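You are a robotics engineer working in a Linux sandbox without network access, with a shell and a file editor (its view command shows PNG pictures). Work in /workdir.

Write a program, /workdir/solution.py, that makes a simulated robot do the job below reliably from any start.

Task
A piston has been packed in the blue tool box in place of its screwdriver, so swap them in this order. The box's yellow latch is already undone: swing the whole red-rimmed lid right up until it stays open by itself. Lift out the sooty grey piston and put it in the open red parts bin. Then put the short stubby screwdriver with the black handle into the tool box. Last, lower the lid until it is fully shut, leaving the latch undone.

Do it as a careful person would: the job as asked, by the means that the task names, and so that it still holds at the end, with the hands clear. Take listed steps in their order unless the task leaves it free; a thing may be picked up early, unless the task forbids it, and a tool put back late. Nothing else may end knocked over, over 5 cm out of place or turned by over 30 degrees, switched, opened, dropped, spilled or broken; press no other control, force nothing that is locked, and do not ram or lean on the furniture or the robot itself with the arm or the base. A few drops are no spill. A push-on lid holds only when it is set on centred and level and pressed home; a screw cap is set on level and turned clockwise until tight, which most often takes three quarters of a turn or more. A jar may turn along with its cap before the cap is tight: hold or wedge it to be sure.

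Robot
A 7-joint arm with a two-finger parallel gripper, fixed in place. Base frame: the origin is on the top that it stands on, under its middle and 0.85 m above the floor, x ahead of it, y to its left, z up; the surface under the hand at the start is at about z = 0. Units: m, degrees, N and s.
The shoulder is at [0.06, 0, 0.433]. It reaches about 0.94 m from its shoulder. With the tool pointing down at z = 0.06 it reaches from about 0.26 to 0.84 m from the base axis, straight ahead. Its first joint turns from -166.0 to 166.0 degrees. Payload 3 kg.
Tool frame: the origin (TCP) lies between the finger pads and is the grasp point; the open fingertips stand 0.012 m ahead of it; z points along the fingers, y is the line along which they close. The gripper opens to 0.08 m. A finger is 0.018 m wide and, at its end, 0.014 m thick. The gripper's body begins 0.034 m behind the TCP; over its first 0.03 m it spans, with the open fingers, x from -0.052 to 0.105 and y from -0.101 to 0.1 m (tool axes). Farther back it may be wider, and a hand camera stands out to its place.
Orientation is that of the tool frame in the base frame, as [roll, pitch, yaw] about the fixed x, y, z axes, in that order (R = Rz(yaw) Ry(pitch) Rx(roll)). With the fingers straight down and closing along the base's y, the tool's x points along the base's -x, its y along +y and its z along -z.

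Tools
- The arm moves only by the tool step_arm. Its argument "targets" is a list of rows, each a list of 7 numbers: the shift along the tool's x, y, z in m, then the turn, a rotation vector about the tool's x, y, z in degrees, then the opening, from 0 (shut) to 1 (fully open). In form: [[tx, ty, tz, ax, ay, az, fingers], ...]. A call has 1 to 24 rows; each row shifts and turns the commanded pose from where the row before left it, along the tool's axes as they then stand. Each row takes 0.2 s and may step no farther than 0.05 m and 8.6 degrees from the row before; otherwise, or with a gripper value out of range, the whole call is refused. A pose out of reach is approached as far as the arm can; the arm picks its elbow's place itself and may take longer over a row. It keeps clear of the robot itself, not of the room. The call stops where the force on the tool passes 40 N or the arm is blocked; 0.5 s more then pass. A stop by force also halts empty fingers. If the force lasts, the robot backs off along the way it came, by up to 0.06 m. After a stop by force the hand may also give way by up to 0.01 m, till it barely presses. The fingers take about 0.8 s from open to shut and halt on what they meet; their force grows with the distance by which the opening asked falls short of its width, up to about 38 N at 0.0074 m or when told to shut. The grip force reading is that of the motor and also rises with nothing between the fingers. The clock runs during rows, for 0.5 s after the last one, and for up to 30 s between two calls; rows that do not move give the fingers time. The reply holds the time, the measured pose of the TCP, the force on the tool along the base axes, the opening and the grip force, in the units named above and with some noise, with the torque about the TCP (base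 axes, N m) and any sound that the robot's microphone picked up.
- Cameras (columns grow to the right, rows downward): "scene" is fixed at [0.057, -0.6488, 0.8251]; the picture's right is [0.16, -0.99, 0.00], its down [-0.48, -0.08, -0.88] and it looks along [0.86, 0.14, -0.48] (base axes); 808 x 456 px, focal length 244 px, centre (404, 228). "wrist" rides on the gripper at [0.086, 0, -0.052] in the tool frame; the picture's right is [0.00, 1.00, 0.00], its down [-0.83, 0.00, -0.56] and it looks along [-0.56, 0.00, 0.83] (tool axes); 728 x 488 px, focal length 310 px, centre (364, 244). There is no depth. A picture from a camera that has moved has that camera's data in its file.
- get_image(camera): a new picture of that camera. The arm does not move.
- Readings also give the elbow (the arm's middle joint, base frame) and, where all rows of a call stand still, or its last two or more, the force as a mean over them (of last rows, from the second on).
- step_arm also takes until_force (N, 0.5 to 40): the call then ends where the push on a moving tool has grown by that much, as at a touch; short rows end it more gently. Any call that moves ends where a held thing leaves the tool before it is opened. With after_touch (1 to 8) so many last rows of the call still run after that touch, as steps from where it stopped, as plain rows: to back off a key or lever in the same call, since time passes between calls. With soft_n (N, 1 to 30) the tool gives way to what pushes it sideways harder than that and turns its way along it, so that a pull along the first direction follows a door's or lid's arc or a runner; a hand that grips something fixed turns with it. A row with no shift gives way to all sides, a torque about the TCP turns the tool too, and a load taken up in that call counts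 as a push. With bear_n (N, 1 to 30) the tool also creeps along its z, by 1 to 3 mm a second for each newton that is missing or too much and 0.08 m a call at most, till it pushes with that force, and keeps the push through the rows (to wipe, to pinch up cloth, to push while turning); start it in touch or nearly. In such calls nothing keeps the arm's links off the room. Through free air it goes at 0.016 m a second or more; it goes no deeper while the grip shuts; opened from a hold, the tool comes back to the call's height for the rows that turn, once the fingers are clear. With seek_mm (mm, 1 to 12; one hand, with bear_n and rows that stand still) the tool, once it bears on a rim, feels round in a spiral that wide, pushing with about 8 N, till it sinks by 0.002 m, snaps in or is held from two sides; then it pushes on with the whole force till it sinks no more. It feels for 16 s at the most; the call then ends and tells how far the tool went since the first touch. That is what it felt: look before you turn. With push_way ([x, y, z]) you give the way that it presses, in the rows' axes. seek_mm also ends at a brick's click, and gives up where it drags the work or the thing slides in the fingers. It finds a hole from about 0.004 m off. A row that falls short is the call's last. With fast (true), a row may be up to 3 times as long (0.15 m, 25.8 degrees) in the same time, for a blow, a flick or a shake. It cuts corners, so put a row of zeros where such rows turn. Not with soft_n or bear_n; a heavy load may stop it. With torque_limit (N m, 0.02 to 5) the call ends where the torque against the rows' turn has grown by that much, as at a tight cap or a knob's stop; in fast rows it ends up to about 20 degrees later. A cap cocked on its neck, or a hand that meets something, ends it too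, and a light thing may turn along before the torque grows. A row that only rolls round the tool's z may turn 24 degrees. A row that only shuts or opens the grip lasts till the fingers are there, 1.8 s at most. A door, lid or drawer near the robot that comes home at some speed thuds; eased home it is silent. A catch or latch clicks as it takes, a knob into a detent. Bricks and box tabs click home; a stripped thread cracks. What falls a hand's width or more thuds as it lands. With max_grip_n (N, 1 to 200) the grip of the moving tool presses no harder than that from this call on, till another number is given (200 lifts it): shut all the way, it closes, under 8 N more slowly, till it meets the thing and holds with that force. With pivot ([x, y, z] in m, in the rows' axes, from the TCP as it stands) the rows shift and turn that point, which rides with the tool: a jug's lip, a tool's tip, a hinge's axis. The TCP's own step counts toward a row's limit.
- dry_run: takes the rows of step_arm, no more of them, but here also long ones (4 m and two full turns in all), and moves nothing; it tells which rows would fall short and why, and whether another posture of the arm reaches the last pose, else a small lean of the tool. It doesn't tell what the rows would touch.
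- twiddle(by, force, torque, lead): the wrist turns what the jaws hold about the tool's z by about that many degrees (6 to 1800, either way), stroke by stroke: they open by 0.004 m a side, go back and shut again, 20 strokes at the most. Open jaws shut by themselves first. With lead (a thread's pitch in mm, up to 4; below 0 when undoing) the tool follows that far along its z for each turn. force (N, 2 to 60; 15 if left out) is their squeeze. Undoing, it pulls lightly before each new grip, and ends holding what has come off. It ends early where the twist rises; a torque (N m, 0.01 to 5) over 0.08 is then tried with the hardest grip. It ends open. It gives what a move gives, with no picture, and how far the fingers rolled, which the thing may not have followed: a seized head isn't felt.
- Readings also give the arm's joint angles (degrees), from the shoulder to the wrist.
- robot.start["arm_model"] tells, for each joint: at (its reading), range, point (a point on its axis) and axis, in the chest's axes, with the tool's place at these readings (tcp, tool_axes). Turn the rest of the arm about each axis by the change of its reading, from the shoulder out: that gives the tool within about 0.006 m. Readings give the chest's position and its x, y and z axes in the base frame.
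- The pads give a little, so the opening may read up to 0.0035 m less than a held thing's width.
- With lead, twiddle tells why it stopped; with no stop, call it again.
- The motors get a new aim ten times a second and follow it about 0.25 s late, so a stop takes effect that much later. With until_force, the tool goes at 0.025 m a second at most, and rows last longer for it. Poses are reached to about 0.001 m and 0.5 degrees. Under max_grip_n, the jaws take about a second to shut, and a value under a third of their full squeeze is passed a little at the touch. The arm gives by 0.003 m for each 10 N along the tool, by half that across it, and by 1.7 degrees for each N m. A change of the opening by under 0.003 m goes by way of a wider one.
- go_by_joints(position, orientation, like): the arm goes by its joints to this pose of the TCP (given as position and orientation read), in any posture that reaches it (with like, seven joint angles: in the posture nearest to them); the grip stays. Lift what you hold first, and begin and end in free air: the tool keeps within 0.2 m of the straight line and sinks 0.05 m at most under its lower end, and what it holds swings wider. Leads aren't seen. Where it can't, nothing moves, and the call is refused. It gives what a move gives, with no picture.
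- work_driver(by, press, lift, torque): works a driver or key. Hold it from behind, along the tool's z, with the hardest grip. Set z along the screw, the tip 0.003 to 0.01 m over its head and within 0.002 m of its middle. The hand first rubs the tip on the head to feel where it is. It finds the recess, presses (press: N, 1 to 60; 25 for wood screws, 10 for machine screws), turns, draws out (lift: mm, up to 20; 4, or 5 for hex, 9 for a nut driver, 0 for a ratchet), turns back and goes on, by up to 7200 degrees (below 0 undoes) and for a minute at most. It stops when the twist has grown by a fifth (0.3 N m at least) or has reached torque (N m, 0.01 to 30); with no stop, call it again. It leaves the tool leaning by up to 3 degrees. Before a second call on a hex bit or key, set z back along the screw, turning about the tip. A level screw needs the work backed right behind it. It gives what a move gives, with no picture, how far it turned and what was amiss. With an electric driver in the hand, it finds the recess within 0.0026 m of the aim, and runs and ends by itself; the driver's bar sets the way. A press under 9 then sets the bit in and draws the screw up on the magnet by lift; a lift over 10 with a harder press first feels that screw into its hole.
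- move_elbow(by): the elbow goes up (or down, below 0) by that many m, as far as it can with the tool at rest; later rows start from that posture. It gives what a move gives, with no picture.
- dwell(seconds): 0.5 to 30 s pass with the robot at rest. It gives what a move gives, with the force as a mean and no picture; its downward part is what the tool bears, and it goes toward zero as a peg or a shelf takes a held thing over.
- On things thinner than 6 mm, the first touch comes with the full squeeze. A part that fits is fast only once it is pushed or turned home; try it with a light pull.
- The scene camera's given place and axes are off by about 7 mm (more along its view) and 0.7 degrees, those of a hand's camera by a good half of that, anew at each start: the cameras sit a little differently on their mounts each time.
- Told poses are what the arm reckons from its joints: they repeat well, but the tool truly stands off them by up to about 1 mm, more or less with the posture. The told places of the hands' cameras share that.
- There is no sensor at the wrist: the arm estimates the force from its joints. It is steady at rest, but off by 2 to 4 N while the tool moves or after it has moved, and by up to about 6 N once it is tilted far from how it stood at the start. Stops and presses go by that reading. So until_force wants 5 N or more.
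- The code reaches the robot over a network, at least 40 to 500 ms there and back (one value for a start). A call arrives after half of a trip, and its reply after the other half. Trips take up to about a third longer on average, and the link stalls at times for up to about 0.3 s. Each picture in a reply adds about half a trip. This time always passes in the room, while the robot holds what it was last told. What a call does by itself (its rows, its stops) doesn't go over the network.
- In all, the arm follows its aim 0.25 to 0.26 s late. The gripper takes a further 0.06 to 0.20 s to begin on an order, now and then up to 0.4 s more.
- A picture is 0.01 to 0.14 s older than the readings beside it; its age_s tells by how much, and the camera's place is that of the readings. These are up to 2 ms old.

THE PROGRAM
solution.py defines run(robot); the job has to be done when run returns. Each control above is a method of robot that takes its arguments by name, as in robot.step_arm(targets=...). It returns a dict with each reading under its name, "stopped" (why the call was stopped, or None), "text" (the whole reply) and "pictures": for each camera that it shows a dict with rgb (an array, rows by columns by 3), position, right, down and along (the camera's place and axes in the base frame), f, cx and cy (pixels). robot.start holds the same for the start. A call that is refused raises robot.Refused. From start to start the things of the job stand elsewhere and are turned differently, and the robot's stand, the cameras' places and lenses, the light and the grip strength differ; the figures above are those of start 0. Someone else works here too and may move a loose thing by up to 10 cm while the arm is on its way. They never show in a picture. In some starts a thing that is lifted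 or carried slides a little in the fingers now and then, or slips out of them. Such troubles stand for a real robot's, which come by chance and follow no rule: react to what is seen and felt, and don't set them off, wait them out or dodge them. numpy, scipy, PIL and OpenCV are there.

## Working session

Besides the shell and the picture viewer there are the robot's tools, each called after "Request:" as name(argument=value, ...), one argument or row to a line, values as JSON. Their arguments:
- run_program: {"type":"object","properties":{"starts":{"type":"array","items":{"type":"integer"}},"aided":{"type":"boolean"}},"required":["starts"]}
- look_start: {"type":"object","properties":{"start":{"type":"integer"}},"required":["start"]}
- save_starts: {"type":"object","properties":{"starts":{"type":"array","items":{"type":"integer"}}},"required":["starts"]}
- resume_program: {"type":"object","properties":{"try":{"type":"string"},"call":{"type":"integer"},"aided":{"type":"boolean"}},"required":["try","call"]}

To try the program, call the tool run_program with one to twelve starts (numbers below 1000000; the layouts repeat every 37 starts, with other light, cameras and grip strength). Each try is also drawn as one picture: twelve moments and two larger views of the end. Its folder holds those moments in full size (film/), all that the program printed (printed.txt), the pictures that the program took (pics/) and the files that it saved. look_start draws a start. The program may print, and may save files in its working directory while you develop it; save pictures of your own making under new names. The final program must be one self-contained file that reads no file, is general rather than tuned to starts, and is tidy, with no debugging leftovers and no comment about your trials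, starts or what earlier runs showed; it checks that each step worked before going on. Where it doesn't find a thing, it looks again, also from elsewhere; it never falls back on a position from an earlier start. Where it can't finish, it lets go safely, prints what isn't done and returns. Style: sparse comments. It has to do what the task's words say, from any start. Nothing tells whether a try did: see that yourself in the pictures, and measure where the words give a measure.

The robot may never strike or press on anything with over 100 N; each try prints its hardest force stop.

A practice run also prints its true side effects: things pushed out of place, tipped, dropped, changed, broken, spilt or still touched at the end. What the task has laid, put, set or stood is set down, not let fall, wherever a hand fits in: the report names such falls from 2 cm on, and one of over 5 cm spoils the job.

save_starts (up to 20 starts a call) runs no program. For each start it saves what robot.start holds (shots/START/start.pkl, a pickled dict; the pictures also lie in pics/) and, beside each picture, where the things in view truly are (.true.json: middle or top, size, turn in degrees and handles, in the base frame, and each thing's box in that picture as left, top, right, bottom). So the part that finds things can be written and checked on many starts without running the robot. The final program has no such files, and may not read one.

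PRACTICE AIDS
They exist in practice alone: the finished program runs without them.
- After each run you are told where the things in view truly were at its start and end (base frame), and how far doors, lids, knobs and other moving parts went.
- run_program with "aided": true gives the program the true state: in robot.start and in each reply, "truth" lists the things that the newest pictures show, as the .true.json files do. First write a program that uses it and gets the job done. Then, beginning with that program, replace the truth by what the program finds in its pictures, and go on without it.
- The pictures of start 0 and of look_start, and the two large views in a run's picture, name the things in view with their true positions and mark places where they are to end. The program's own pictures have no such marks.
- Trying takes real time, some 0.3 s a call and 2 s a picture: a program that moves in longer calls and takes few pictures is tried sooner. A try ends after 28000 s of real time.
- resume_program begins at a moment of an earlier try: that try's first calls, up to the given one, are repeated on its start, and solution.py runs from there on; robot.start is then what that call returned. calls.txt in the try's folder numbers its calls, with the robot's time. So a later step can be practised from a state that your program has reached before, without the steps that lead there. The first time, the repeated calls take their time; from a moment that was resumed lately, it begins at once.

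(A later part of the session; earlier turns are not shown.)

View /workdir/runs/016_start13/film.png

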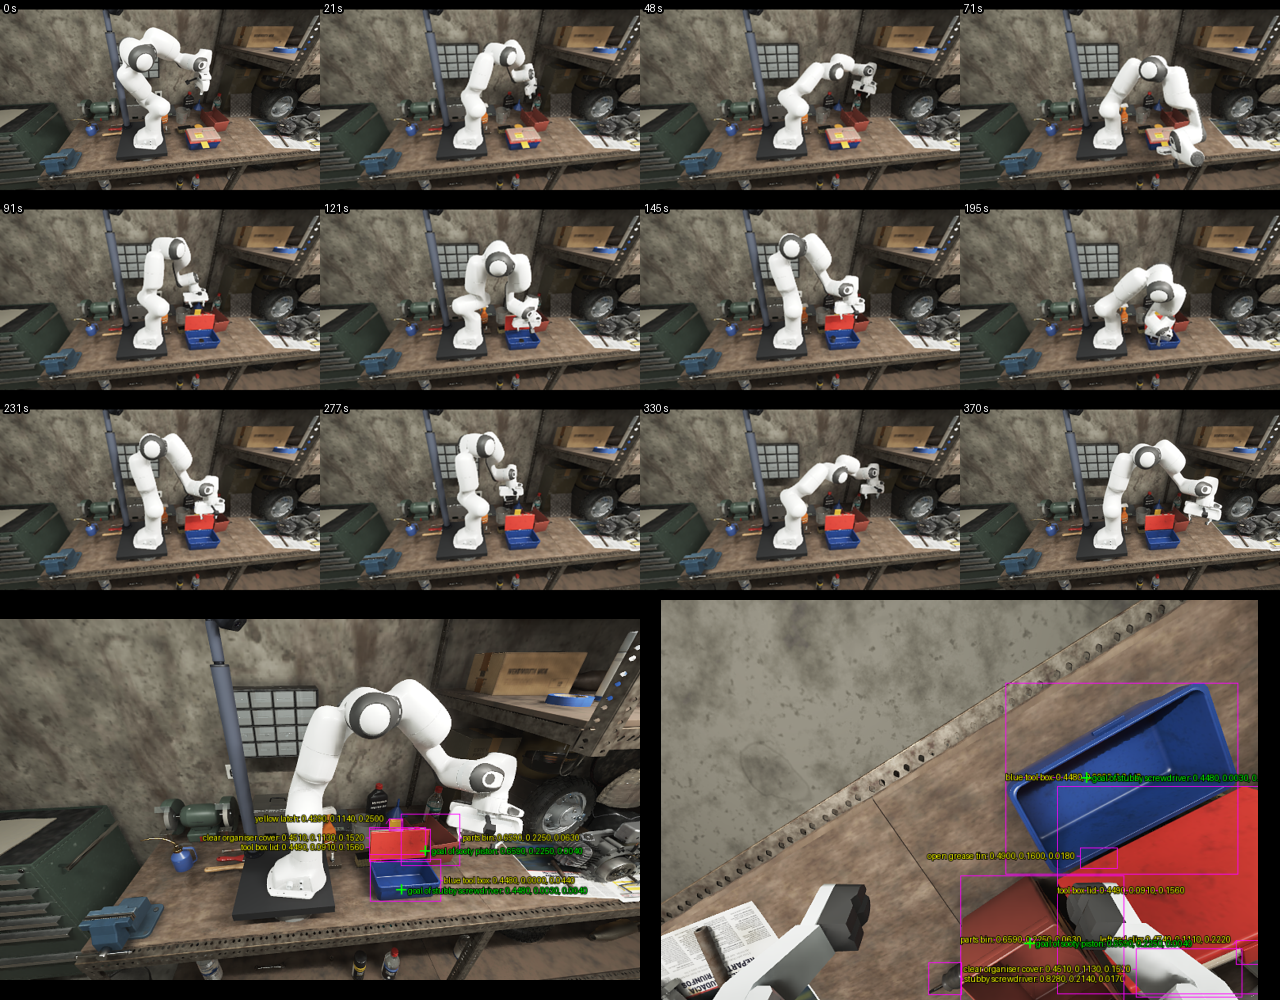

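```bash
cd /workdir && cat src/a_geom.py src/a2_shapes.py src/b_arm.py src/c_view.py
```

```text
"""Swap the piston in the tool box for the stubby screwdriver."""
import collections
import functools
import itertools

import cv2
import numpy as np
from scipy.optimize import least_squares
from scipy.spatial.transform import Rotation

X, Y, Z = np.eye(3)
DOWN = np.diag([-1.0, 1.0, -1.0])
FULL_OPENING = 0.08


class Failed(Exception):
    """The job cannot be finished."""


class Setback(Exception):
    """A move did not go as planned; look and try again."""


# ---------------------------------------------------------------- geometry

def norm(v):
    return np.linalg.norm(v, axis=-1)


def unit(v):
    v = np.asarray(v, float)
    return v / np.maximum(norm(v), 1e-9)[..., None]


def dot(a, b):
    return (a * b).sum(-1)


def wrap(degrees):
    return (degrees + 180) % 360 - 180


def heading(v):
    return np.degrees(np.arctan2(v[..., 1], v[..., 0]))


def angle_about(axis, a, b):
    return np.degrees(np.arctan2(dot(np.cross(a, b), axis), dot(a, b)))


def turn(rotvec):
    return Rotation.from_rotvec(np.radians(rotvec)).as_matrix()


def rotvec(matrix):
    return np.degrees(Rotation.from_matrix(matrix).as_rotvec())


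def pose(place=(0, 0, 0), axes=np.eye(3)):
    place, axes = np.asarray(place, float), np.asarray(axes, float)
    T = np.zeros(np.broadcast_shapes(place.shape[:-1], axes.shape[:-2]) + (4, 4))
    T[..., :3, :3], T[..., :3, 3], T[..., 3, 3] = axes, place, 1
    return T


def flat(x, y, yaw, z=0.0):
    c, s = np.cos(np.radians(yaw)), np.sin(np.radians(yaw))
    return np.array([[c, -s, 0, x], [s, c, 0, y], [0, 0, 1, z], [0, 0, 0, 1.0]])


def at(T):
    return T[..., :3, 3]


def shifted(T, by):
    return pose(at(T) + by, T[..., :3, :3])


def apply(T, points):
    return np.asarray(points) @ np.swapaxes(T[..., :3, :3], -1, -2) + (at(T) if T.ndim == 2 else at(T)[:, None])


def inv(T):
    return np.linalg.inv(T)


def hand_axes(yaw, lean=(0, 0, 0)):
    """Fingers down, spun by yaw, then leant by a level rotation vector."""
    return turn(lean) @ turn(np.multiply.outer(yaw, Z)) @ DOWN


def yaw_and_lean(T):
    along = T[:3, 2]
    lean = unit(np.cross(-Z, along)) * np.degrees(np.arccos(np.clip(-along[2], -1, 1)))
    return heading(-turn(-lean) @ T[:3, 0]), lean


# ---------------------------------------------------------------- the arm

SHOULDER = np.array([0.06, 0.0, 0.433])
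UPPER_ARM, FOREARM, ELBOW_OFFSET, WRIST_OFFSET, HAND_LENGTH = 0.316, 0.384, 0.0825, 0.088, 0.207
JOINT_LOW = np.array([-164, -99, -164, 6, -164, 4, -209])
JOINT_HIGH = np.array([164, 99, 164, 174, 164, 179, 119])


class Posture:
    """Elbow-up inverse kinematics for a stack of tool poses."""

    def __init__(self, T, swivel=0.0):
        T = T.reshape(-1, 4, 4)
        upper, lower = np.hypot(UPPER_ARM, ELBOW_OFFSET), np.hypot(FOREARM, ELBOW_OFFSET)
        swivel = np.radians(np.broadcast_to(swivel, len(T)))[:, None]
        tool = T[:, :3, 2]
        flange = at(T) - HAND_LENGTH * tool
        forearm = unit(flange - SHOULDER)
        for _ in range(8):
            out = unit(forearm - tool * dot(forearm, tool)[:, None])
            wrist = flange - WRIST_OFFSET * out
            span = norm(wrist - SHOULDER)[:, None]
            line = (wrist - SHOULDER) / span
            level = unit(np.cross(Z, line))
            elbow_axis = level * np.cos(swivel) + np.cross(line, level) * np.sin(swivel)
            up = np.cross(line, elbow_axis)
            bend = np.arccos(np.clip((lower**2 + span**2 - upper**2) / (2 * lower * span), -1, 1))
            bend += np.arctan2(ELBOW_OFFSET, FOREARM)
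            forearm = line * np.cos(bend) - up * np.sin(bend)
        rise = np.arccos(np.clip((upper**2 + span**2 - lower**2) / (2 * upper * span), -1, 1))
        rise += np.arctan2(ELBOW_OFFSET, UPPER_ARM)
        upper_arm = line * np.cos(rise) + up * np.sin(rise)
        shoulder_axis = unit(np.cross(Z, upper_arm))
        shoulder_axis *= np.where(dot(shoulder_axis, level) < 0, -1, 1)[:, None]
        self.wrist, self.forearm, self.wrist_axis = wrist, forearm, np.cross(out, tool)
        self.joints = np.stack([
            angle_about(Z, Y, shoulder_axis), angle_about(shoulder_axis, Z, upper_arm),
            angle_about(upper_arm, shoulder_axis, elbow_axis), angle_about(elbow_axis, upper_arm, forearm) % 360,
            angle_about(forearm, elbow_axis, self.wrist_axis), angle_about(self.wrist_axis, forearm, tool),
            wrap(angle_about(tool, self.wrist_axis, T[:, :3, 1]) + 45) - 45], 1)
        slack = upper + lower - span[:, 0]
        joint_room = np.minimum(self.joints - JOINT_LOW, JOINT_HIGH - self.joints).min(1)
        # Below zero the pose is out of reach; from one on it is comfortable.
        self.ease = np.minimum((slack - 0.004) / 0.004, (joint_room - 4) / 6)


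# ---------------------------------------------------------------- shapes of the things, in m

def corners(low, high):
    return np.array(list(itertools.product(*zip(low, high))), float)


def revolve(*profile):
    """Points on rings, given as (x, radius), round the x axis."""
    angles = np.linspace(0, 2 * np.pi, 20, endpoint=False)
    return np.array([(x, r * np.cos(a), r * np.sin(a)) for x, r in profile for a in angles])


HAND_CAMERA = np.array([0.086, 0, -0.052])
FINGER_PARTS = [((-0.01, -0.001, -0.009), (0.01, 0.015, 0.012)), ((-0.011, 0.008, -0.018), (0.011, 0.022, -0.008)),
                ((-0.012, 0.012, -0.037), (0.012, 0.027, -0.017))]

# The box's y points from the latch to the hinge, the bin's from its low front to its back.
FLOOR, BOX_RIM, LID_OPEN, LATCH_WIDTH = 0.004, 0.088, 100.0, 0.05
HINGE = pose((0, 0.073, 0.089))
BOX_HULL = np.vstack([corners((-0.1205, -0.063, 0.07), (0.1205, 0.071, BOX_RIM)),
                      corners((-0.11, -0.052, 0), (0.11, 0.06, 0.07))])
LID_SLAB = (-0.122, -0.068, 0.089), (0.122, 0.073, 0.125)
LATCH_SLAB = (-0.046, -0.117, 0.096), (0.004, -0.066, 0.109)
BIN_SIZE, BIN_FRONT = (0.075, 0.1175, 0.125), 0.065
BIN_HULL = corners((-0.075, -0.1175, 0), BIN_SIZE)
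BOX_HOLLOW, BIN_HOLLOW = ((-0.115, -0.058), (0.115, 0.065)), ((-0.071, -0.113), (0.071, 0.113))


def lid_frame(box, angle):
    return box @ HINGE @ pose(axes=turn(-angle * X)) @ inv(HINGE)


class Thing:
    """A grey thing that is round about its x axis; its origin is where it is gripped."""

    def __init__(self, name, sure_score, profiles, rests):
        self.name, self.sure_score, self.rests = name, sure_score, rests
        self.parts = [revolve(*profile) for profile in profiles]
        self.points = np.vstack(self.parts)
        self.middle = (self.points.min(0) + self.points.max(0)) / 2
        self.radius, self.width = norm(self.points).max(), np.ptp(self.points[:, 1])

    def edges(self, view, T):
        return [edge for part in self.parts for edge in silhouette(view, T, part)]

    def covers(self, rest, x, y, margin):
        if stands(rest):
            return np.hypot(x, y) < self.points[:, 1].max() + margin
        spans = [(part.min(0) - margin, part.max(0) + margin) for part in self.parts]
        return np.any([within(x, y, low[0], high[0], low[1], high[1]) for low, high in spans], 0)


def stands(T):
    return abs(T[2, 0]) > 0.7


PISTON = Thing("piston", 0.8, [[(-0.0235, 0.02), (0, 0.02), (0.0235, 0.02)]],
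               [(pose(0.0235 * Z, turn(-90 * Y)), [0]), (pose(0.02 * Z), np.arange(0, 180, 15))])
DRIVER = Thing("screwdriver", 0.71,
               [[(-0.0215, 0.008), (-0.018, 0.0135), (-0.012, 0.0165), (0.004, 0.0165), (0.024, 0.014), (0.029, 0.012)],
                [(x, 0.003) for x in np.linspace(0.029, 0.068, 6)] + [(0.073, 0.001)]],
               [(pose(0.0165 * Z), np.arange(0, 360, 10))])


class Arm:
    """Turns absolute tool poses into the robot's relative rows."""

    def __init__(self, robot):
        self.robot = robot
        self.read(robot.start)
        self.aim = self.pose
        self.fingers = 0.0 if robot.start["grip_force"] > 3 else min(1.0, self.width / FULL_OPENING)

    def read(self, reply):
        self.reply = reply
        self.pose = pose(reply["position"], Rotation.from_euler("xyz", reply["orientation"], degrees=True).as_matrix())
        self.width = reply["grip_width"]
        self.force = np.array(reply["wrist_force"])
        self.joints = np.array(reply["joint angles"])

    def follow(self, poses, step=0.04, spin=8.0, **options):
        """Go through the poses; False if the arm stopped or fell short."""
        rows, ends, last = [], [], self.aim
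        for goal in poses:
            shift, twist = at(goal) - at(last), rotvec(last[:3, :3].T @ goal[:3, :3])
            count = int(max(1, np.ceil(norm(shift) / step), np.ceil(norm(twist) / spin)))
            for _ in range(count):
                rows.append([*(shift / count @ last[:3, :3]).tolist(), *(twist / count).tolist(), float(self.fingers)])
                last = pose(at(last) + shift / count, last[:3, :3] @ turn(twist / count))
                ends.append(last)
        for first in range(0, len(rows), 24):
            self.read(self.robot.step_arm(targets=rows[first:first + 24], **options))
            self.aim = ends[first:first + 24][-1]
            miss = inv(self.aim) @ self.pose
            if (self.reply["stopped"] or "out of reach" in self.reply["text"]
                    or norm(at(miss)) > 0.012 or norm(rotvec(miss[:3, :3])) > 5):
                LOG('STOP', self.reply["text"], *at(miss))
                self.aim = self.pose
                return False
        return True

    def move(self, goal, **options):
        return self.follow([goal], **options)

    def grip(self, opening, **options):
        self.fingers = float(np.clip(opening / FULL_OPENING, 0, 1))
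        self.follow([self.aim, self.aim], **options)

    def sweep(self, goal):
        """Poses on a straight way to the goal, spinning the way that the last joint allows."""
        (yaw0, lean0), (yaw1, lean1) = yaw_and_lean(self.aim), yaw_and_lean(goal)
        bearing0, bearing1 = heading(at(self.aim) - SHOULDER), heading(at(goal) - SHOULDER)
        near0, near1 = bearing0 - self.joints[6], bearing1 - Posture(goal).joints[0, 6]
        yaw0, yaw1 = near0 + wrap(yaw0 - near0), near1 + wrap(yaw1 - near1)
        shift = at(goal) - at(self.aim)
        t = np.linspace(0, 1, int(max(norm(shift) / 0.025, (abs(yaw1 - yaw0) + norm(lean1 - lean0)) / 7.9)) + 2)
        return pose(at(self.aim) + np.outer(t, shift),
                    hand_axes(yaw0 + t * (yaw1 - yaw0), lean0 + np.outer(t, lean1 - lean0)))

    def swivel(self):
        """How far the elbow is swung about the line from the shoulder to the wrist."""
        wrist = apply(self.pose, WRIST_OFFSET * turn(-self.joints[6] * Z) @ X - HAND_LENGTH * Z)
        line = unit(wrist - SHOULDER)
        return angle_about(line, np.cross(Z, line), np.cross(self.reply["elbow"] - SHOULDER, line))

    def set_elbow(self, swivel=0.0):
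        """Swings the elbow in short steps, so that the tool stays where it is."""
        if abs(swivel - self.swivel()) < 4:
            return
        path = Posture(np.repeat([self.aim], 200, 0), np.linspace(self.swivel(), swivel, 200)).joints
        run = np.cumsum(np.abs(np.diff(path, axis=0, prepend=[self.joints])).max(1))
        angles = Rotation.from_matrix(self.aim[:3, :3]).as_euler("xyz", degrees=True).tolist()
        for joints in path[np.searchsorted(run, np.linspace(0, run[-1], int(run[-1] / 28) + 2)[1:])]:
            if np.abs(joints - self.joints).max() > 100:
                LOG('ELBOWFLIP')
                return
            try:
                self.read(self.robot.go_by_joints(position=at(self.aim).tolist(), orientation=angles, like=joints.tolist()))
            except self.robot.Refused:
                LOG('elbow refused')
                return
            LOG('elbow', swivel, self.swivel())
            if self.reply["stopped"]:
                self.aim = self.pose
                raise Setback("the arm was stopped")


# ---------------------------------------------------------------- pictures

def blur(image, sigma):
    return cv2.GaussianBlur(image, (0, 0), sigma)


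def disc(radius):
    return cv2.getStructuringElement(cv2.MORPH_ELLIPSE, (2 * radius + 1, 2 * radius + 1))


def level_grid(middle, half, cell, z):
    ticks = np.arange(-half, half + cell / 2, cell)
    x, y = np.meshgrid(middle[0] + ticks, middle[1] + ticks)
    return np.dstack([x, y, np.full_like(x, z)])


class View:
    """A picture with its camera; `hand`, `width` and `held` blank out the fingers and what they hold."""

    def __init__(self, picture, hand=None, width=FULL_OPENING, mount=np.eye(4), held=None):
        self.rgb = np.asarray(picture["rgb"], np.float32)
        self.focal, self.centre = picture["f"], np.array([picture["cx"], picture["cy"]]) - 0.5
        axes = np.column_stack([picture["right"], picture["down"], picture["along"]])
        self.told = pose(picture["position"], Rotation.from_matrix(axes).as_matrix())
        self.hand, self.width, self.held = hand, width, held
        self.logs = np.log(blur(self.rgb, 0.8) + 6)
        self.remount(mount)

    def remount(self, mount):
        self.camera = self.told @ mount
        self.eye = at(self.camera)
        hidden = np.zeros(self.rgb.shape[:2], np.uint8)
        if self.hand is not None:
            for side, (low, high) in itertools.product((1, -1), FINGER_PARTS):
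                hidden |= self.outline(apply(self.hand, (corners(low, high) + self.width / 2 * Y) * [1, side, 1]))
            hidden[-20:] = 1
        if self.held is not None:
            hidden |= self.outline(apply(self.hand, self.held))
        self.clear = 1 - cv2.dilate(hidden, disc(8)).astype(np.float32)

    def project(self, points):
        local = (points - self.eye) @ self.camera[:3, :3]
        return self.centre + self.focal * local[..., :2] / np.maximum(local[..., 2:], 0.005)

    def ground(self, pixels, z, camera=None):
        camera = self.camera if camera is None else camera
        slope = (np.asarray(pixels) - self.centre) / self.focal
        ray = slope @ camera[:3, :2].T + camera[:3, 2]
        return at(camera) + ray * (z - camera[2, 3]) / np.minimum(ray[..., 2:], -1e-3)

    def outline(self, points):
        mask = np.zeros(self.rgb.shape[:2], np.uint8)
        hull = cv2.convexHull(np.clip(self.project(points) * 8, -1e5, 1e5).round().astype(np.int32))
        return cv2.fillConvexPoly(mask, hull, 1, shift=3)

    def sample(self, image, points):
        return lookup(image, self.project(points))


def lookup(image, pixels):
    grid = np.clip(pixels, -9, 9999).astype(np.float32).reshape(-1, pixels.shape[-2], 2)
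    return cv2.remap(image, grid, None, cv2.INTER_LINEAR).reshape(pixels.shape[:-1] + image.shape[2:])


def peak_offset(before, top, after):
    return 0.5 * (before - after) / min(before - 2 * top + after, -1e-9)


def bench_matches(views, middle):
    """Pixel pairs that show the same spot of the bench top."""
    cell, half, play = 0.0015, 14, 18
    grid = level_grid(middle, 0.5, cell, 0.0)
    maps = []
    for view in views:
        top = view.sample(view.logs.mean(2), grid)
        grain = np.clip(blur(top, 0.8) - blur(top, 4), -0.08, 0.08)
        maps.append((grain, cv2.erode(view.sample(view.clear, grid), np.ones((45, 45))) > 0.99))
    ticks = range(half + play, len(grid) - half - play, 16)
    matches = []
    for (first, (a, seen_a)), (second, (b, seen_b)) in itertools.combinations(zip(views, maps), 2):
        pairs = []
        for r, c in itertools.product(ticks, ticks):
            if not (seen_a[r, c] and seen_b[r, c]):
                continue
            wide = half + play
            fit = cv2.matchTemplate(b[r - wide:r + wide + 1, c - wide:c + wide + 1],
                                    a[r - half:r + half + 1, c - half:c + half + 1], cv2.TM_CCOEFF_NORMED)
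            _, best, _, (x, y) = cv2.minMaxLoc(fit)
            if best > 0.6 and 0 < x < 2 * play and 0 < y < 2 * play:
                shift = [x - play + peak_offset(*fit[y, x - 1:x + 2]), y - play + peak_offset(*fit[y - 1:y + 2, x]), 0]
                pairs.append([first.project(grid[r, c]), second.project(grid[r, c] + cell * np.array(shift))])
        if pairs:
            matches.append((first, second, np.array(pairs)))
    return matches


def find_mount(views, middle):
    """How the hand camera sits off its told place, and how many matches bear that out."""
    matches = bench_matches(views, middle)
    if not matches:
        return np.eye(4), 0

    def mount(x):
        return pose(x[:3] * 0.003, turn(x[3:] * 0.3))

    def gaps(x):
        M = mount(x)
        return np.concatenate([a.ground(p[:, 0], 0, a.told @ M) - b.ground(p[:, 1], 0, b.told @ M)
                               for a, b, p in matches])[:, :2]

    x = np.zeros(6)
    for scale in (0.008, 0.004, 0.002, 0.001, 0.001, 0.001):
        weight = 1 / (1 + (norm(gaps(x))[:, None] / scale) ** 2) / 0.003
        x = least_squares(lambda x: np.concatenate([(weight * gaps(x)).ravel(), x]), x).x
    return mount(x), int((norm(gaps(x)) < 0.0012).sum())
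```

```bash
cd /workdir && cat src/d_find.py
```

```text
# ---------------------------------------------------------------- finding things

def ramp(value, low, high):
    return np.clip((value - low) / (high - low), 0, 1).astype(np.float32)


def yellowness(view):
    return np.minimum(view.rgb[..., 0], view.rgb[..., 1]) / 100 - 0.007 * view.rgb[..., 2]


def redness(view):
    r, g, b = cv2.split(view.logs)
    return ramp(r - g - np.maximum(g - b, 0), 0.12, 0.3)


def blueness(view):
    r, g, b = cv2.split(view.logs)
    return ramp(b - np.maximum(r, g), 0.08, 0.25)


def warmth(view, against=2):
    """Red against blue (or green), which shadows hardly change."""
    red, other = blur(view.rgb[..., 0], 1), blur(view.rgb[..., against], 1)
    return 2 * (red - other) / (red + other + 4)


def within(x, y, x0, x1, y0, y1):
    return (x > x0) & (x < x1) & (y > y0) & (y < y1)


def contrast(inner, outer):
    outer = outer & ~inner
    return inner / inner.sum() - outer / outer.sum()


def unblocked(view, blockers):
    clear = view.clear.copy()
    for points in blockers:
        clear[cv2.dilate(view.outline(points), disc(2)) > 0] = 0
    return clear


def from_above(views, masks, feature, grid):
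    """The mean of a feature over the views that show each place of the grid, and how many do."""
    total = sum(v.sample(feature(v) * m, grid) for v, m in zip(views, masks))
    count = sum(v.sample(m, grid) for v, m in zip(views, masks))
    return total / np.maximum(count, 0.5), count


def scan(grid, layers, half, yaws, count=1, allowed=1.0):
    """The best places and turns of a template, given as (map, kernel function) layers."""
    cell = grid[0, 1, 0] - grid[0, 0, 0]
    patch = level_grid((0, 0), round(half / cell) * cell, cell, 0.0)
    fits = []
    for yaw in yaws:
        x, y, _ = np.moveaxis(patch @ turn(yaw * Z), 2, 0)
        fits.append(sum(cv2.filter2D(image, -1, kernel(x, y).astype(np.float32), borderType=cv2.BORDER_REPLICATE)
                        for image, kernel in layers))
    best, which, found = np.max(fits, 0) * allowed, np.argmax(fits, 0), []
    for _ in range(count):
        spot = np.unravel_index(best.argmax(), best.shape)
        found.append((flat(*grid[spot][:2], yaws[which[spot]]), best[spot]))
        best[norm(grid - grid[spot]) < 0.04] = -np.inf
    return found


def polyline(*points):
    return list(zip(points, points[1:]))


def rectangle(x0, x1, y0, y1, z):
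    return polyline((x0, y0, z), (x1, y0, z), (x1, y1, z), (x0, y1, z), (x0, y0, z))


def silhouette(view, T, points):
    order = cv2.convexHull(view.project(apply(T, points)).astype(np.float32), returnPoints=False)[:, 0]
    return polyline(*points[order], points[order[0]])


class Outline:
    """Scores poses by how much of a thing's edges the pictures show there."""

    def __init__(self, views, masks, edges, T, gap):
        self.parts, self.gap = [], gap
        for view, mask in zip(views, masks):
            ends = np.array(edges(view, T), float)
            way = ends[:, 1] - ends[:, 0]
            run = np.cumsum(norm(way))
            marks = (np.arange(90) + 0.5) / 90 * run[-1]
            index = np.searchsorted(run, marks)
            along = unit(way)[index]
            points = ends[index, 1] - along * (run[index] - marks)[:, None]
            seen = view.sample(mask, apply(T, points)) > 0.99
            if seen.mean() > 0.25:
                self.parts.append((view, points[seen], along[seen]))
        self.shown = sum(len(part[1]) for part in self.parts) / 90

    def score(self, poses):
        total = np.zeros(len(poses))
        for view, points, along in self.parts:
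            pixels = view.project(apply(poses, points))
            across = unit(view.project(apply(poses, points + 1e-3 * along)) - pixels)[..., ::-1] * [1, -1] * self.gap
            step = lookup(view.logs, pixels + across) - lookup(view.logs, pixels - across)
            shade = step.mean(-1)
            total += np.tanh(1.5 * np.abs(shade) + 5 * norm(step - shade[..., None])).sum(1)
        return total / 90 / max(self.shown, 0.7)


def nudge(T, score, reach, twist):
    """The best of the poses slid and turned a little on the level."""
    steps = np.array(list(itertools.product(np.linspace(-1, 1, 7), repeat=3)))
    poses = pose(at(T) + steps * [1, 1, 0] * reach, turn(steps * Z * twist) @ T[:3, :3])
    scores = score(poses) - 1e-6 * norm(steps)
    return poses[scores.argmax()], scores.max()


def fit_edges(views, masks, edges, T, reach=0.008, twist=4.0):
    for scale, gap in ((1, 3.0), (0.5, 2.0), (0.2, 1.5), (0.08, 1.5)):
        T, score = nudge(T, Outline(views, masks, edges, T, gap).score, reach * scale, twist * scale)
    return T, score


def shut_box_edges(view, T):
    shell = np.vstack([corners((-0.121, -0.066, 0.089), (0.121, 0.073, 0.097)),
                       corners((-0.114, -0.06, 0.1), (0.114, 0.065, 0.122))])
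    return (silhouette(view, T, shell) + rectangle(-0.071, -0.011, -0.041, 0.009, 0.124) * 2
            + polyline((-0.046, -0.068, 0.106), (-0.046, -0.116, 0.1), (0.004, -0.116, 0.1), (0.004, -0.068, 0.106)) * 2)


def open_box_edges(view, T):
    hinge_edge = polyline((-0.118, 0.0745, 0.089), (0.118, 0.0745, 0.089))
    return silhouette(view, T, BOX_HULL) + hinge_edge


def bin_edges(view, T):
    (w, n, h), low, post, back = BIN_SIZE, BIN_FRONT, 0.062, 0.115
    edges = polyline((-post, -n, low), (-post, -n, h), (-w, -n, h), (-w, back, h), (w, back, h), (w, -n, h),
                     (post, -n, h), (post, -n, low), (-post, -n, low))
    feet = silhouette(view, T, corners((-w + 0.002, -n + 0.002, 0), (w - 0.002, n - 0.002, h)))
    return edges + [(a, b) for a, b in feet if min(a[2], b[2]) < h]


def spot_shut_box(view):
    """A rough pose from the yellow label and latch on the reddish lid."""
    def marks(x, y):
        return (contrast(within(x, y, -0.071, -0.011, -0.041, 0.009), within(x, y, -0.11, 0.11, -0.06, 0.06))
                + contrast(within(x, y, -0.046, 0.004, -0.125, -0.075), within(x, y, -0.11, 0.07, -0.15, -0.06))) / 2

    def lid(x, y):
        return contrast(within(x, y, -0.12, 0.12, -0.066, 0.07), within(x, y, -0.15, 0.15, -0.1, 0.1))

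    grid = level_grid((0.3, 0), 0.8, 0.007, 0.118)
    pink = ramp(view.rgb[..., 0] - view.rgb[..., 1], 15, 55) * ramp(view.rgb[..., 1], 60, 100) / 2
    layers = [(view.sample(yellowness(view) * view.clear, grid), marks), (view.sample(pink * view.clear, grid), lid)]
    shown = cv2.blur(view.sample(view.clear, grid), (21, 21)) > 0.7
    return scan(grid, layers, 0.19, np.arange(0, 360, 7.5), allowed=shown)[0]


def find_shut_box(views):
    masks = [view.clear for view in views]
    guesses = sorted(map(spot_shut_box, views), key=lambda guess: -guess[1])[:2]
    T, score = max((fit_edges(views, masks, shut_box_edges, T, 0.012, 6) for T, _ in guesses), key=lambda fit: fit[1])
    LOG('shut', guesses[0][1], score)
    return T if score > 0.55 and guesses[0][1] > 0.3 else None


def find_open_box(views, near):
    def tub(x, y):
        return contrast(within(x, y, -0.12, 0.12, -0.063, 0.071), within(x, y, -0.14, 0.14, -0.083, 0.091))

    def lid(x, y):
        return 0.3 * contrast(within(x, y, -0.11, 0.11, 0.08, 0.12), within(x, y, -0.11, 0.11, -0.11, -0.07))

    masks = [view.clear for view in views]
    grid = level_grid(near, 0.32, 0.005, BOX_RIM)
    layers = [(from_above(views, masks, blueness, grid)[0], tub), (from_above(views, masks, redness, grid)[0], lid)]
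    (T, match), = scan(grid, layers, 0.18, np.arange(0, 360, 5))
    T, score = fit_edges(views, masks, open_box_edges, T)
    LOG('open', match, score)
    return T if match > 0.6 and score > 0.55 else None


def find_bin(views, near, blockers):
    def footprint(x, y):
        w, n, _ = BIN_SIZE
        return contrast(within(x, y, -w, w, -n, n), within(x, y, -w - 0.02, w + 0.02, -n - 0.02, n + 0.02))

    masks = [unblocked(view, blockers) for view in views]
    grid = level_grid(near, 0.55, 0.005, 0.0)
    red, other = 0, 0
    for view, mask in zip(views, masks):
        colour = cv2.morphologyEx(redness(view), cv2.MORPH_CLOSE, disc(6))
        for z in (0.005, 0.06, 0.12):
            red = red + view.sample(colour * mask, grid + z * Z)
            other = other + view.sample((1 - colour) * mask, grid + z * Z)
    (T, match), = scan(grid, [(red / (red + 3 * other + 0.5), footprint)], 0.17, np.arange(0, 180, 4))
    fits = [fit_edges(views, masks, bin_edges, T @ flat(0, slide, yaw), 0.012, 6)
            for yaw in (0, 180) for slide in (-0.012, 0.012)]
    T, score = max(fits, key=lambda fit: fit[1])
    LOG('bin', match, *[f[1] for f in fits])
    return T if match > 0.3 and score > 0.4 else None


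class Bench:
    """The bench's colour, taken from round the box, against which grey things show."""

    def __init__(self, views, box, blockers):
        grid = level_grid((0, 0), 0.22, 0.005, 0.0)
        ring = apply(box, grid[np.abs(grid[..., 1]) < 0.11])
        self.tone = [np.median(np.concatenate([
            v.sample(warmth(v, against), ring)[v.sample(unblocked(v, blockers), ring) > 0.99] for v in views]))
            for against in (2, 1)]

    def bare(self, view):
        return (np.abs(warmth(view) - self.tone[0]) < 0.11) & (np.abs(warmth(view, 1) - self.tone[1]) < 0.08)

    def greyness(self, view):
        cooler = self.tone[0] - warmth(view)
        purple = warmth(view, 1) - warmth(view) / 2
        return ramp(cooler, 0.02, 0.18) * ramp(cooler, 0.65, 0.42) * ramp(purple, 0.28, 0.14)


class Silhouette:
    """Scores poses by how well a thing's silhouette goes with the grey in the pictures."""

    def __init__(self, views, masks, greys, parts, T):
        self.parts = []
        grid = level_grid(at(T), 0.09, 0.0015, T[2, 3])
        for view, mask, grey in zip(views, masks, greys):
            drawn = np.max([view.outline(apply(T, part)) for part in parts], 0).astype(np.float32)
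            inside = view.sample(blur(drawn, 1), grid)
            seen = view.sample(mask, grid) > 0.99
            share = (inside * seen).sum() / max(inside.sum(), 300)
            if share > 0.5:
                used = (cv2.dilate(inside, disc(7)) > 0.5) & seen
                self.parts.append((view, grey, apply(inv(T), grid[used][::3]), inside[used][::3], share))

    def score(self, poses):
        total, weight = np.zeros(len(poses)), 0.0
        for view, grey, points, inside, share in self.parts:
            values = view.sample(grey, apply(poses, points))
            match = values @ (inside - inside.mean()) / len(inside) / inside.std() / np.hypot(values.std(1), 0.08)
            total, weight = total + share**3 * match, weight + share**3
        return total / max(weight, 0.5)


def fit_grey(thing, views, masks, greys, T):
    for scale, gap in ((1, 3.0), (0.5, 2.5), (0.25, 2.0), (0.1, 1.5)):
        area, outline = Silhouette(views, masks, greys, thing.parts, T), Outline(views, masks, thing.edges, T, gap)
        T, score = nudge(T, lambda poses: 0.6 * area.score(poses) + 0.4 * outline.score(poses), 0.009 * scale, 18 * scale)
    return T, score


def find_grey(thing, views, bench, near, half, floor, blockers, allowed):
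    """Likely poses of the piston or screwdriver with their scores, the best first."""
    masks = [unblocked(view, blockers) for view in views]
    greys = [bench.greyness(view) for view in views]
    found = []
    for rest, yaws in thing.rests:
        def footprint(x, y):
            inner, outer = (thing.covers(rest, x, y, margin) for margin in (0.0, 0.016))
            outer &= ~thing.covers(rest, x, y, 0.006)
            return inner / inner.sum() - 1.5 * outer / outer.sum()

        grid = level_grid(near, half, 0.0025, rest[2, 3])
        image, count = from_above(views, masks, dict(zip(views, greys)).get, grid)
        image = np.where(count > 0.5, image, 0.15).astype(np.float32)
        for guess, match in scan(grid, [(image, footprint)], thing.radius + 0.016, yaws, 4, allowed(grid)):
            if match > 0.2:
                starts = [guess] if stands(rest) else [guess, guess @ flat(0.004, 0, 180 if thing is DRIVER else 90)]
                fits = [fit_grey(thing, views, masks, greys, shifted(T @ rest, floor(at(T)) * Z)) for T in starts]
                T, score = max(fits, key=lambda fit: fit[1])
                found.append((T, (0.8 * score + 0.2 * match) * allowed(at(T))))
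    LOG('  grey', thing.name, *[v for T, s in sorted(found, key=lambda f: -f[1])[:3] for v in (*at(T), heading(T[:3, 0]), '%.2f |' % s)])
    return sorted(found, key=lambda f: -f[1])
```

```bash
cd /workdir && cat src/e_plan.py
```

```text
# ---------------------------------------------------------------- room for the arm

def edge_points(half):
    ends = corners(-half, half)
    return np.vstack([np.linspace(a, b, int(norm(b - a) / 0.009) + 2)
                      for a, b in itertools.combinations(ends, 2) if (a != b).sum() == 1])


class Blocks:
    """A union of cuboids, each given as (frame, one corner, the opposite corner)."""

    def __init__(self, blocks):
        frames = np.array([T @ pose(np.add(a, b) / 2) for T, a, b in blocks])
        halves = np.array([np.abs(np.subtract(a, b)) / 2 for _, a, b in blocks])
        self.corners = np.vstack([apply(T, corners(-half, half)) for T, half in zip(frames, halves)])
        self.edges = np.vstack([apply(T, edge_points(half)) for T, half in zip(frames, halves)])
        self.to_local = inv(frames)[:, :3].swapaxes(0, 1).reshape(-1, 4).astype(np.float32)
        self.halves = halves.T[..., None].astype(np.float32)

    def gap(self, points):
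        local = self.to_local[:, :3] @ points.reshape(-1, 3).T.astype(np.float32) + self.to_local[:, 3:]
        out = np.abs(local).reshape(*self.halves.shape[:2], -1) - self.halves
        gaps = np.sqrt((np.maximum(out, 0) ** 2).sum(0)) + np.minimum(out.max(0), 0)
        return gaps.min(0).reshape(points.shape[:-1])


@functools.lru_cache(None)
def hand_blocks(opening):
    level = np.eye(4)
    fingers = [(flat(0, 0, yaw) @ pose(opening / 2 * Y), *part) for yaw in (0, 180) for part in FINGER_PARTS]
    return Blocks(fingers + [
        (level, (-0.023, -0.102, -0.055), (0.023, 0.102, -0.034)),
        (level, (-0.027, -0.102, -0.075), (0.027, 0.102, -0.055)),
        (level, (-0.032, -0.102, -0.105), (0.032, 0.102, -0.075)),
        (level, (-0.03, -0.092, -0.14), (0.03, 0.0, -0.105)),
        (level, (-0.053, -0.017, -0.083), (-0.02, 0.017, -0.047)),
        (level, (-0.042, -0.06, -0.105), (-0.02, 0.06, -0.055)),
        (level, (-0.036, -0.095, -0.105), (-0.02, 0.095, -0.055)),
        (level, (0.03, -0.007, -0.15), (0.1, 0.007, -0.09)),
        (pose((0.093, 0, -0.068), turn(-34 * Y)), (-0.0135, -0.0135, -0.0135), (0.0135, 0.0135, 0.0135)),
        (pose((0.053, 0, -0.079), turn(-23.5 * Y)), (-0.03, -0.007, -0.013), (0.03, 0.007, 0.0))])


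def box_blocks(box, lid_angle):
    lid = lid_frame(box, lid_angle)
    walls = [(box @ flat(0, 0.004, yaw) @ pose((0, out, BOX_RIM), turn(-6 * X)), (-long, -0.006, -BOX_RIM), (long, 0, 0))
             for yaw, out, long in ((0, 0.067, 0.121), (90, 0.121, 0.067), (180, 0.067, 0.121), (270, 0.121, 0.067))]
    return walls + [(lid, (-0.126, -0.08, 0.086), (0.126, 0.073, 0.135)), (lid, (-0.05, -0.121, 0.092), (0.008, -0.066, 0.113))]


def bin_blocks(T):
    w, n, h = BIN_SIZE
    blocks = [(T, (-w, -n, 0), (w, 0.004 - n, BIN_FRONT)), (T, (-w, n - 0.004, 0), (w, n, h)),
              (T, (-w, 0.102, 0), (w, n, 0.112))]
    for side in (1, -1):
        blocks += [(T, (side * w, -n, 0), (side * (w - 0.004), n, h)), (T, (side * w, -n, 0), (side * 0.062, 0.004 - n, h))]
    return blocks


def inset(T, hollow, points):
    """How far inside the walls of the box or bin the points lie."""
    local = apply(inv(T), points)[..., :2]
    return np.minimum(local - hollow[0], hollow[1] - local).min(-1)


# Balls round the wrist and forearm: offsets along the wrist's axis and the forearm, and the radius.
WRIST_BALLS = np.array([(0, 0, 0.056), (0.04, 0, 0.054), (0.08, 0, 0.053), (0.088, -0.05, 0.04), (0.08, -0.11, 0.04),
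                        (0.03, -0.07, 0.05), (0.02, -0.14, 0.055), (0.05, -0.18, 0.05), (0, -0.22, 0.06)])
FLANGE_BALLS = np.array([(-0.125, 0.048), (-0.16, 0.048), (-0.2, 0.048), (-0.25, 0.05)])
HEADROOM = 0.605  # a shelf hangs over the bench
BALL_RADII = np.concatenate([WRIST_BALLS[:, 2], FLANGE_BALLS[:, 1]])


class Clutter:
    """How high unknown things may stand: space is free where bare bench was seen through it."""
    CELL, HALF = 0.01, 0.7

    def __init__(self, middle):
        self.grid = level_grid(middle, self.HALF, self.CELL, 0.0)
        self.heights = np.full(self.grid.shape[:2], HEADROOM, np.float32)

    def carve(self, view, bare):
        bare = cv2.erode(cv2.morphologyEx(bare * view.clear, cv2.MORPH_CLOSE, disc(2)), disc(3))
        for z in np.arange(0, 0.26, 0.02):
            free = view.sample(bare, self.grid + z * Z) > 0.9
            self.heights[free] = np.minimum(self.heights[free], z)

    def pixels(self, points):
        return (points - self.grid[0, 0])[..., :2] / self.CELL


class Room:
    """The obstacles at one moment, and what it costs to put the tool among them."""

    def __init__(self, box, lid_angle, parts_bin, clutter, places):
        self.box, self.bin, self.clutter = box, parts_bin, clutter
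        self.solid = Blocks(box_blocks(box, lid_angle) + bin_blocks(parts_bin))
        self.loose = np.vstack([apply(T, thing.points) for thing, T in places.items()] + [-Z])
        self.edges = self.solid.edges[self.solid.edges[:, 2] > 0.02]
        known = (self.inset(clutter.grid) > -0.025) | (apply(inv(box), clutter.grid)[..., 1] < -0.1)
        for T in places.values():
            known |= norm(clutter.grid - at(T)) < 0.05
        self.heights = clutter.heights * ~known

    def inset(self, points):
        return np.maximum(inset(self.box, BOX_HOLLOW, points), inset(self.bin, BIN_HOLLOW, points))

    def floor(self, points):
        return FLOOR * (self.inset(points) > 0)

    def check(self, poses, swivel, opening, held=None):
        """For each pose: the posture, the gaps left at several parts, and how far it dips into unseen space."""
        posture, hand = Posture(poses, swivel), hand_blocks(round(opening, 3))
        balls = np.hstack([
            posture.wrist[:, None] + WRIST_BALLS[:, :2] @ np.stack([posture.wrist_axis, posture.forearm], 1),
            apply(poses, np.outer(FLANGE_BALLS[:, 0], Z))])
        tips = apply(poses, hand.corners)
        gaps = [self.solid.gap(tips).min(1), (self.solid.gap(balls) - BALL_RADII).min(1) - 0.008,
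                2 * (tips[..., 2].min(1) - self.floor(at(poses))) + 0.001,
                10 * (HEADROOM - (balls[..., 2] + BALL_RADII)[:, [0, 2, -1]].max(1))]
        for points in (self.edges, self.loose):
            local = apply(inv(poses), points)
            near = (np.abs(local - (0.028, 0, -0.064)) < (0.115, 0.135, 0.11)).all(-1)
            gap = np.full(near.shape, 0.03)
            if near.any():
                gap[near] = hand.gap(local[near])
            gaps.append(gap.min(1))
        if held is not None:
            load = apply(poses, held[::3])
            gaps.append(self.solid.gap(load).min(1) + 0.002)
            tips = np.hstack([tips, load])
        lowest = np.hstack([tips, balls - np.outer(BALL_RADII, Z)])
        dip = ramp(lookup(self.heights, self.clutter.pixels(lowest)) - lowest[..., 2], 0, 0.03)
        return posture, np.stack(gaps, 1), (dip * (0.1 + np.exp(-lowest[..., 2] / 0.1))).sum(1)

    def cost(self, poses, swivel, opening, held=None, margin=0.008):
        """A price for each pose, and a fault that is above zero where the pose is not possible."""
        posture, gaps, dip = self.check(poses, swivel, opening, held)
        price = 4 * (ramp(gaps, margin, 0) ** 2).sum(1) + ramp(posture.ease, 1, 0) ** 2 + 0.3 * dip
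        return np.array([price, np.maximum(0, -posture.ease) + np.maximum(0, 0.002 - gaps).sum(1) / 0.004])

    def visit_cost(self, poses, swivel, opening, held=None):
        """The price and fault of going down to each pose and coming away again."""
        way = [poses] + [hover(poses, rise) for rise in (0, 0.035, 0.075, HOVER)]
        price, fault = self.cost(np.vstack(way), np.tile(swivel, len(way)), opening, held).reshape(2, len(way), -1).max(1)
        return price + 0.15 * (swivel != 0) + (swivel / 60) ** 2, fault + np.maximum(0, -Posture(way[-1]).ease)


# ---------------------------------------------------------------- choosing poses

HOVER, LOOKOUT_HEIGHT = 0.12, 0.31
Plan = collections.namedtuple("Plan", "pose swivel opening price")


def hover(T, rise=HOVER):
    """The pose drawn back along the fingers and then raised."""
    return shifted(T @ pose(-0.018 * Z), rise * Z)


def search(cost, poses, opening, reach):
    """Improves each pose at random, with the elbow's swivel, and keeps the best; None if none is possible."""
    poses, swivels = np.repeat(poses, 3, 0), np.tile([0.0, 25.0, -25.0], len(poses))
    price, fault = cost(poses, swivels)
    best = np.argsort(price + 15 * fault)[:14]
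    poses, swivels, random = poses[best], swivels[best], np.random.default_rng(0)
    for scale in np.geomspace(1, 0.06, 24):
        tries = max(24, 160 // len(poses))
        steps = scale * random.normal(size=(len(poses) * tries, 7))
        steps *= (random.random(steps.shape) < 0.6) * random.uniform(0.3, 1.3, (len(steps), 1))
        steps[::tries] = 0
        poses, swivels = np.repeat(poses, tries, 0), np.repeat(swivels, tries) + 30 * steps[:, 6]
        poses = pose(at(poses) + reach * steps[:, :3], poses[:, :3, :3] @ turn(12 * steps[:, 3:6]))
        swivels = np.clip(swivels, -55, 55) * (np.abs(swivels) > 6)
        price, fault = cost(poses, swivels)
        total = price + 15 * fault + 2 * (fault > 0) / scale
        best = total.reshape(-1, tries).argmin(1) + np.arange(0, len(total), tries)
        best = best[total[best].argsort()][:max(2, int(0.8 * len(best)))]
        poses, swivels = poses[best], swivels[best]
    LOG('  search', price[best[0]], fault[best[0]], swivels[0], *at(poses[0]), yaw_and_lean(poses[0])[0], *yaw_and_lean(poses[0])[1][:2])
    return None if fault[best[0]] > 0 else Plan(poses[0], swivels[0], opening, price[best[0]])


def cheapest(plans, enough):
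    best = None
    for plan in plans:
        if plan and (best is None or plan.price < best.price):
            best = plan
        if best and best.price < enough:
            break
    return best


def slant(sine):
    return np.degrees(np.arcsin(np.clip(sine, -1, 1)))


def excess(value, low, high):
    return np.abs(value - np.clip(value, low, high))


def seeds(room, places, yaws):
    """Poses at these places, leant as far as the reach or the box's end walls ask."""
    found = []
    for place, yaw in itertools.product(places, yaws):
        out = (place - SHOULDER) * [1, 1, 0]
        lean = np.clip(400 * (norm(out) - 0.3 * place[2] - 0.76), 0, 32) * unit(out)
        if inset(room.box, BOX_HOLLOW, place) > 0:
            lean = 200 * (place - at(room.box))
        found.append(pose(place, hand_axes(yaw, np.cross(lean, Z))))
    return np.array(found)


def on_shaft(along):
    return along > 0.035


def plan_grip(room, thing, place, span, opening):
    """A grip across the thing; `span` is the least, best and greatest place along its axis."""
    upright, (low, along, high) = stands(place), span
    play = (0.003, 0.012 if opening == FULL_OPENING else 0.004, 0.004)
    shortfall = 0.003 if on_shaft(along) else 0.007

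    def cost(poses, swivel):
        local = inv(poses) @ place
        axis = local[:, :3, 0]
        slide = -dot(at(local), axis)
        off = at(local) + slide[:, None] * axis
        askew, pitch = slant(axis[:, 1]), slant(axis[:, 0] if upright else axis[:, 2])
        if thing is PISTON and not upright:
            # Its flat ends can be gripped well off the axis.
            off[np.abs(askew) > 65, ::2] *= 0.35
            askew = 0.7 * ((askew + 45) % 90 - 45)
        price, fault = room.visit_cost(poses, swivel, opening)
        price += ((off / play) ** 2).sum(1) + ((slide - along) / 0.005) ** 2 + (askew / 12) ** 2 + (pitch / 15) ** 2
        # The screwdriver only fits into the box with its tip away from the hand camera.
        price += 2.0 * (thing is DRIVER) * (axis[:, 0] > 0)
        fault += (excess(slide, low, high) + excess(norm(off[:, ::2]), 0, shortfall)) / 0.003 + excess(askew, -32, 32) / 10
        return price, fault

    yaw = heading(room.box[:3, 0] if upright else place[:3, 0])
    yaws = yaw + (np.arange(0, 360, 30) if upright else np.add.outer(range(0, 360, 90), [-20, 0, 0, 20]).ravel())
    return search(cost, seeds(room, [apply(place, along * X) + 0.002 * Z], yaws), opening, 0.007)


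def easier_shift(room, thing, place):
    """The short, free way over the floor to where the thing is gripped most easily."""
    shifts = level_grid((0, 0), 0.09, 0.01, 0.0).reshape(-1, 3)
    path = at(place) + shifts[:, None] * np.linspace(0, 1, 12)[:, None]
    shifts = shifts[(room.solid.gap(path).min(1) > 0.012) & (norm(shifts) > 0.015)]
    yaws = heading(room.box[:3, 0] if thing is PISTON else place[:3, 0]) + np.arange(0, 360, 45 if thing is PISTON else 180)
    grips = pose((at(place) + 0.004 * Z + shifts)[:, None], hand_axes(yaws)).reshape(-1, 4, 4)
    price, fault = room.cost(grips, 20, 0.06, margin=0.012)
    return shifts[((price + 15 * fault).reshape(len(shifts), -1).min(1) + norm(shifts) / 0.05).argmin()]


def plan_rake(room, thing, place, way):
    """A pose with one open fingertip as far behind the thing as it gets, to draw it along `way`."""
    fingertips = [(0, 0.046, 0.012), (0, -0.046, 0.012)]
    body = thing.parts[0] @ place[:3, :3].T
    back, top = (-body @ way).max() + 0.014, body[:, 2].max() + 0.002

    def cost(poses, swivel):
        tips = apply(poses, fingertips) - at(place)
        tip = tips[np.arange(len(tips)), norm(tips + back * way).argmin(1)]
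        behind, aside = -tip @ way, tip @ np.cross(Z, way)
        price, fault = room.visit_cost(poses, swivel, FULL_OPENING)
        price += ((behind - back) / 0.008) ** 2 + (tip[:, 2] / 0.008) ** 2 + (aside / 0.004) ** 2
        fault += (excess(behind, -0.002, 1) + excess(tip[:, 2], -1, top) + excess(aside, -0.012, 0.012)) / 0.003
        return price, fault + room.cost(shifted(poses, 0.02 * way), swivel, FULL_OPENING)[1]

    starts = seeds(room, [at(place) + 0.02 * (way + Z)], heading(room.box[:3, 0]) + np.arange(0, 360, 15))
    return search(cost, np.vstack([starts @ pose(side * Y) for side in (-0.04, 0, 0.04)]), FULL_OPENING, 0.007)


def settled(hold, thing):
    """The thing's pose in the hand once the closing fingers have centred and squared it."""
    axis = hold[:3, 0]
    square = np.sign(axis[1]) * Y if thing is PISTON and abs(axis[1]) > 0.7 else unit(axis * [1, 0, 1])
    slide = -at(hold) @ axis
    twist = turn(unit(np.cross(axis, square)) * slant(norm(np.cross(axis, square))))
    return pose((at(hold) + slide * (axis - square)) * [1, 0, 1], twist @ hold[:3, :3])


def fall(thing, places, floor):
    """How far the thing would sink if it were let go at these places."""
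    return apply(places, [0 * X, thing.middle])[..., 2].max(-1) - floor - thing.rests[0][0][2, 3]


def plan_release(room, thing, hold, opening, starts, wish):
    """A pose that sets the held thing down gently; `wish` gives the price and fault of where it ends."""
    held = apply(hold, thing.points)

    def cost(poses, swivel):
        floor = room.floor(at(poses))
        gap = apply(poses, held)[..., 2].min(1) - floor
        drop = fall(thing, poses @ hold, floor)
        price, fault = np.add(room.visit_cost(poses, swivel, opening, held), wish(poses @ hold))
        return (price + (np.abs(gap) + drop) / 0.012 + 4 * ramp(drop, 0.012, 0.02),
                fault + excess(gap, -0.001, 1) / 0.003 + excess(drop, -1, 0.046) / 0.01)

    return search(cost, starts, opening, 0.014)


def plan_way(room, sweep, swivels, opening, held):
    """The straight sweep, raised and bent round obstacles no more than needed."""
    start, goal = sweep[0], sweep[-1]
    aside = np.outer(np.sin(np.linspace(0, np.pi, len(sweep))), np.cross(Z, at(goal) - at(start)))
    steps = np.linspace(0, 1, 5)[:, None]
    best = np.inf, None
    for height, bend in itertools.product(np.arange(0.05, 0.32, 0.025), (0, -0.2, 0.2, -0.45, 0.45)):
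        way = shifted(sweep, bend * aside)
        way[:, 2, 3] = np.maximum(way[:, 2, 3], height)
        poses = np.vstack([shifted(start, steps * (at(way[0]) - at(start))), way,
                           shifted(goal, steps * (at(way[-1]) - at(goal)))])
        swivel = np.repeat([swivels[0], 0, swivels[1]], [len(steps), len(way), len(steps)])
        price, fault = room.cost(poses, swivel, opening, held, margin=0.028)
        price = price[len(steps):-len(steps)]
        total = price.max() + price.mean() + 15 * fault.sum() + way[:, 2, 3].mean() / 0.1 + abs(bend)
        if total < best[0]:
            best = total, way
    LOG('  way', best[0], best[1][:, 2, 3].max())
    return best[1]


def plan_lookout(room, now, point):
    """A pose that puts the hand camera as nearly over the point as reach and obstacles allow."""
    spins, short = np.array(list(itertools.product(range(-180, 180, 15), (0, 0.05, 0.1)))).T
    axes = hand_axes(yaw_and_lean(now)[0] + spins) @ turn(np.outer(21 - 120 * short, Y))
    out = (point - axes @ HAND_CAMERA + short[:, None] * axes[..., 0] - SHOULDER) * [1, 1, 0]
    reach = np.clip(norm(out), 0.3, 0.76 + 0.2 * dot(axes[..., 2], unit(out)))
    poses = pose(SHOULDER * [1, 1, 0] + unit(out) * reach[:, None] + LOOKOUT_HEIGHT * Z, axes)
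    price, fault = room.cost(poses, 0, FULL_OPENING, margin=0.035)
    return poses[np.argmin(price + 99 * fault + (np.abs(norm(out) - reach) + short) / 0.05 + np.abs(spins) / 90)]
```

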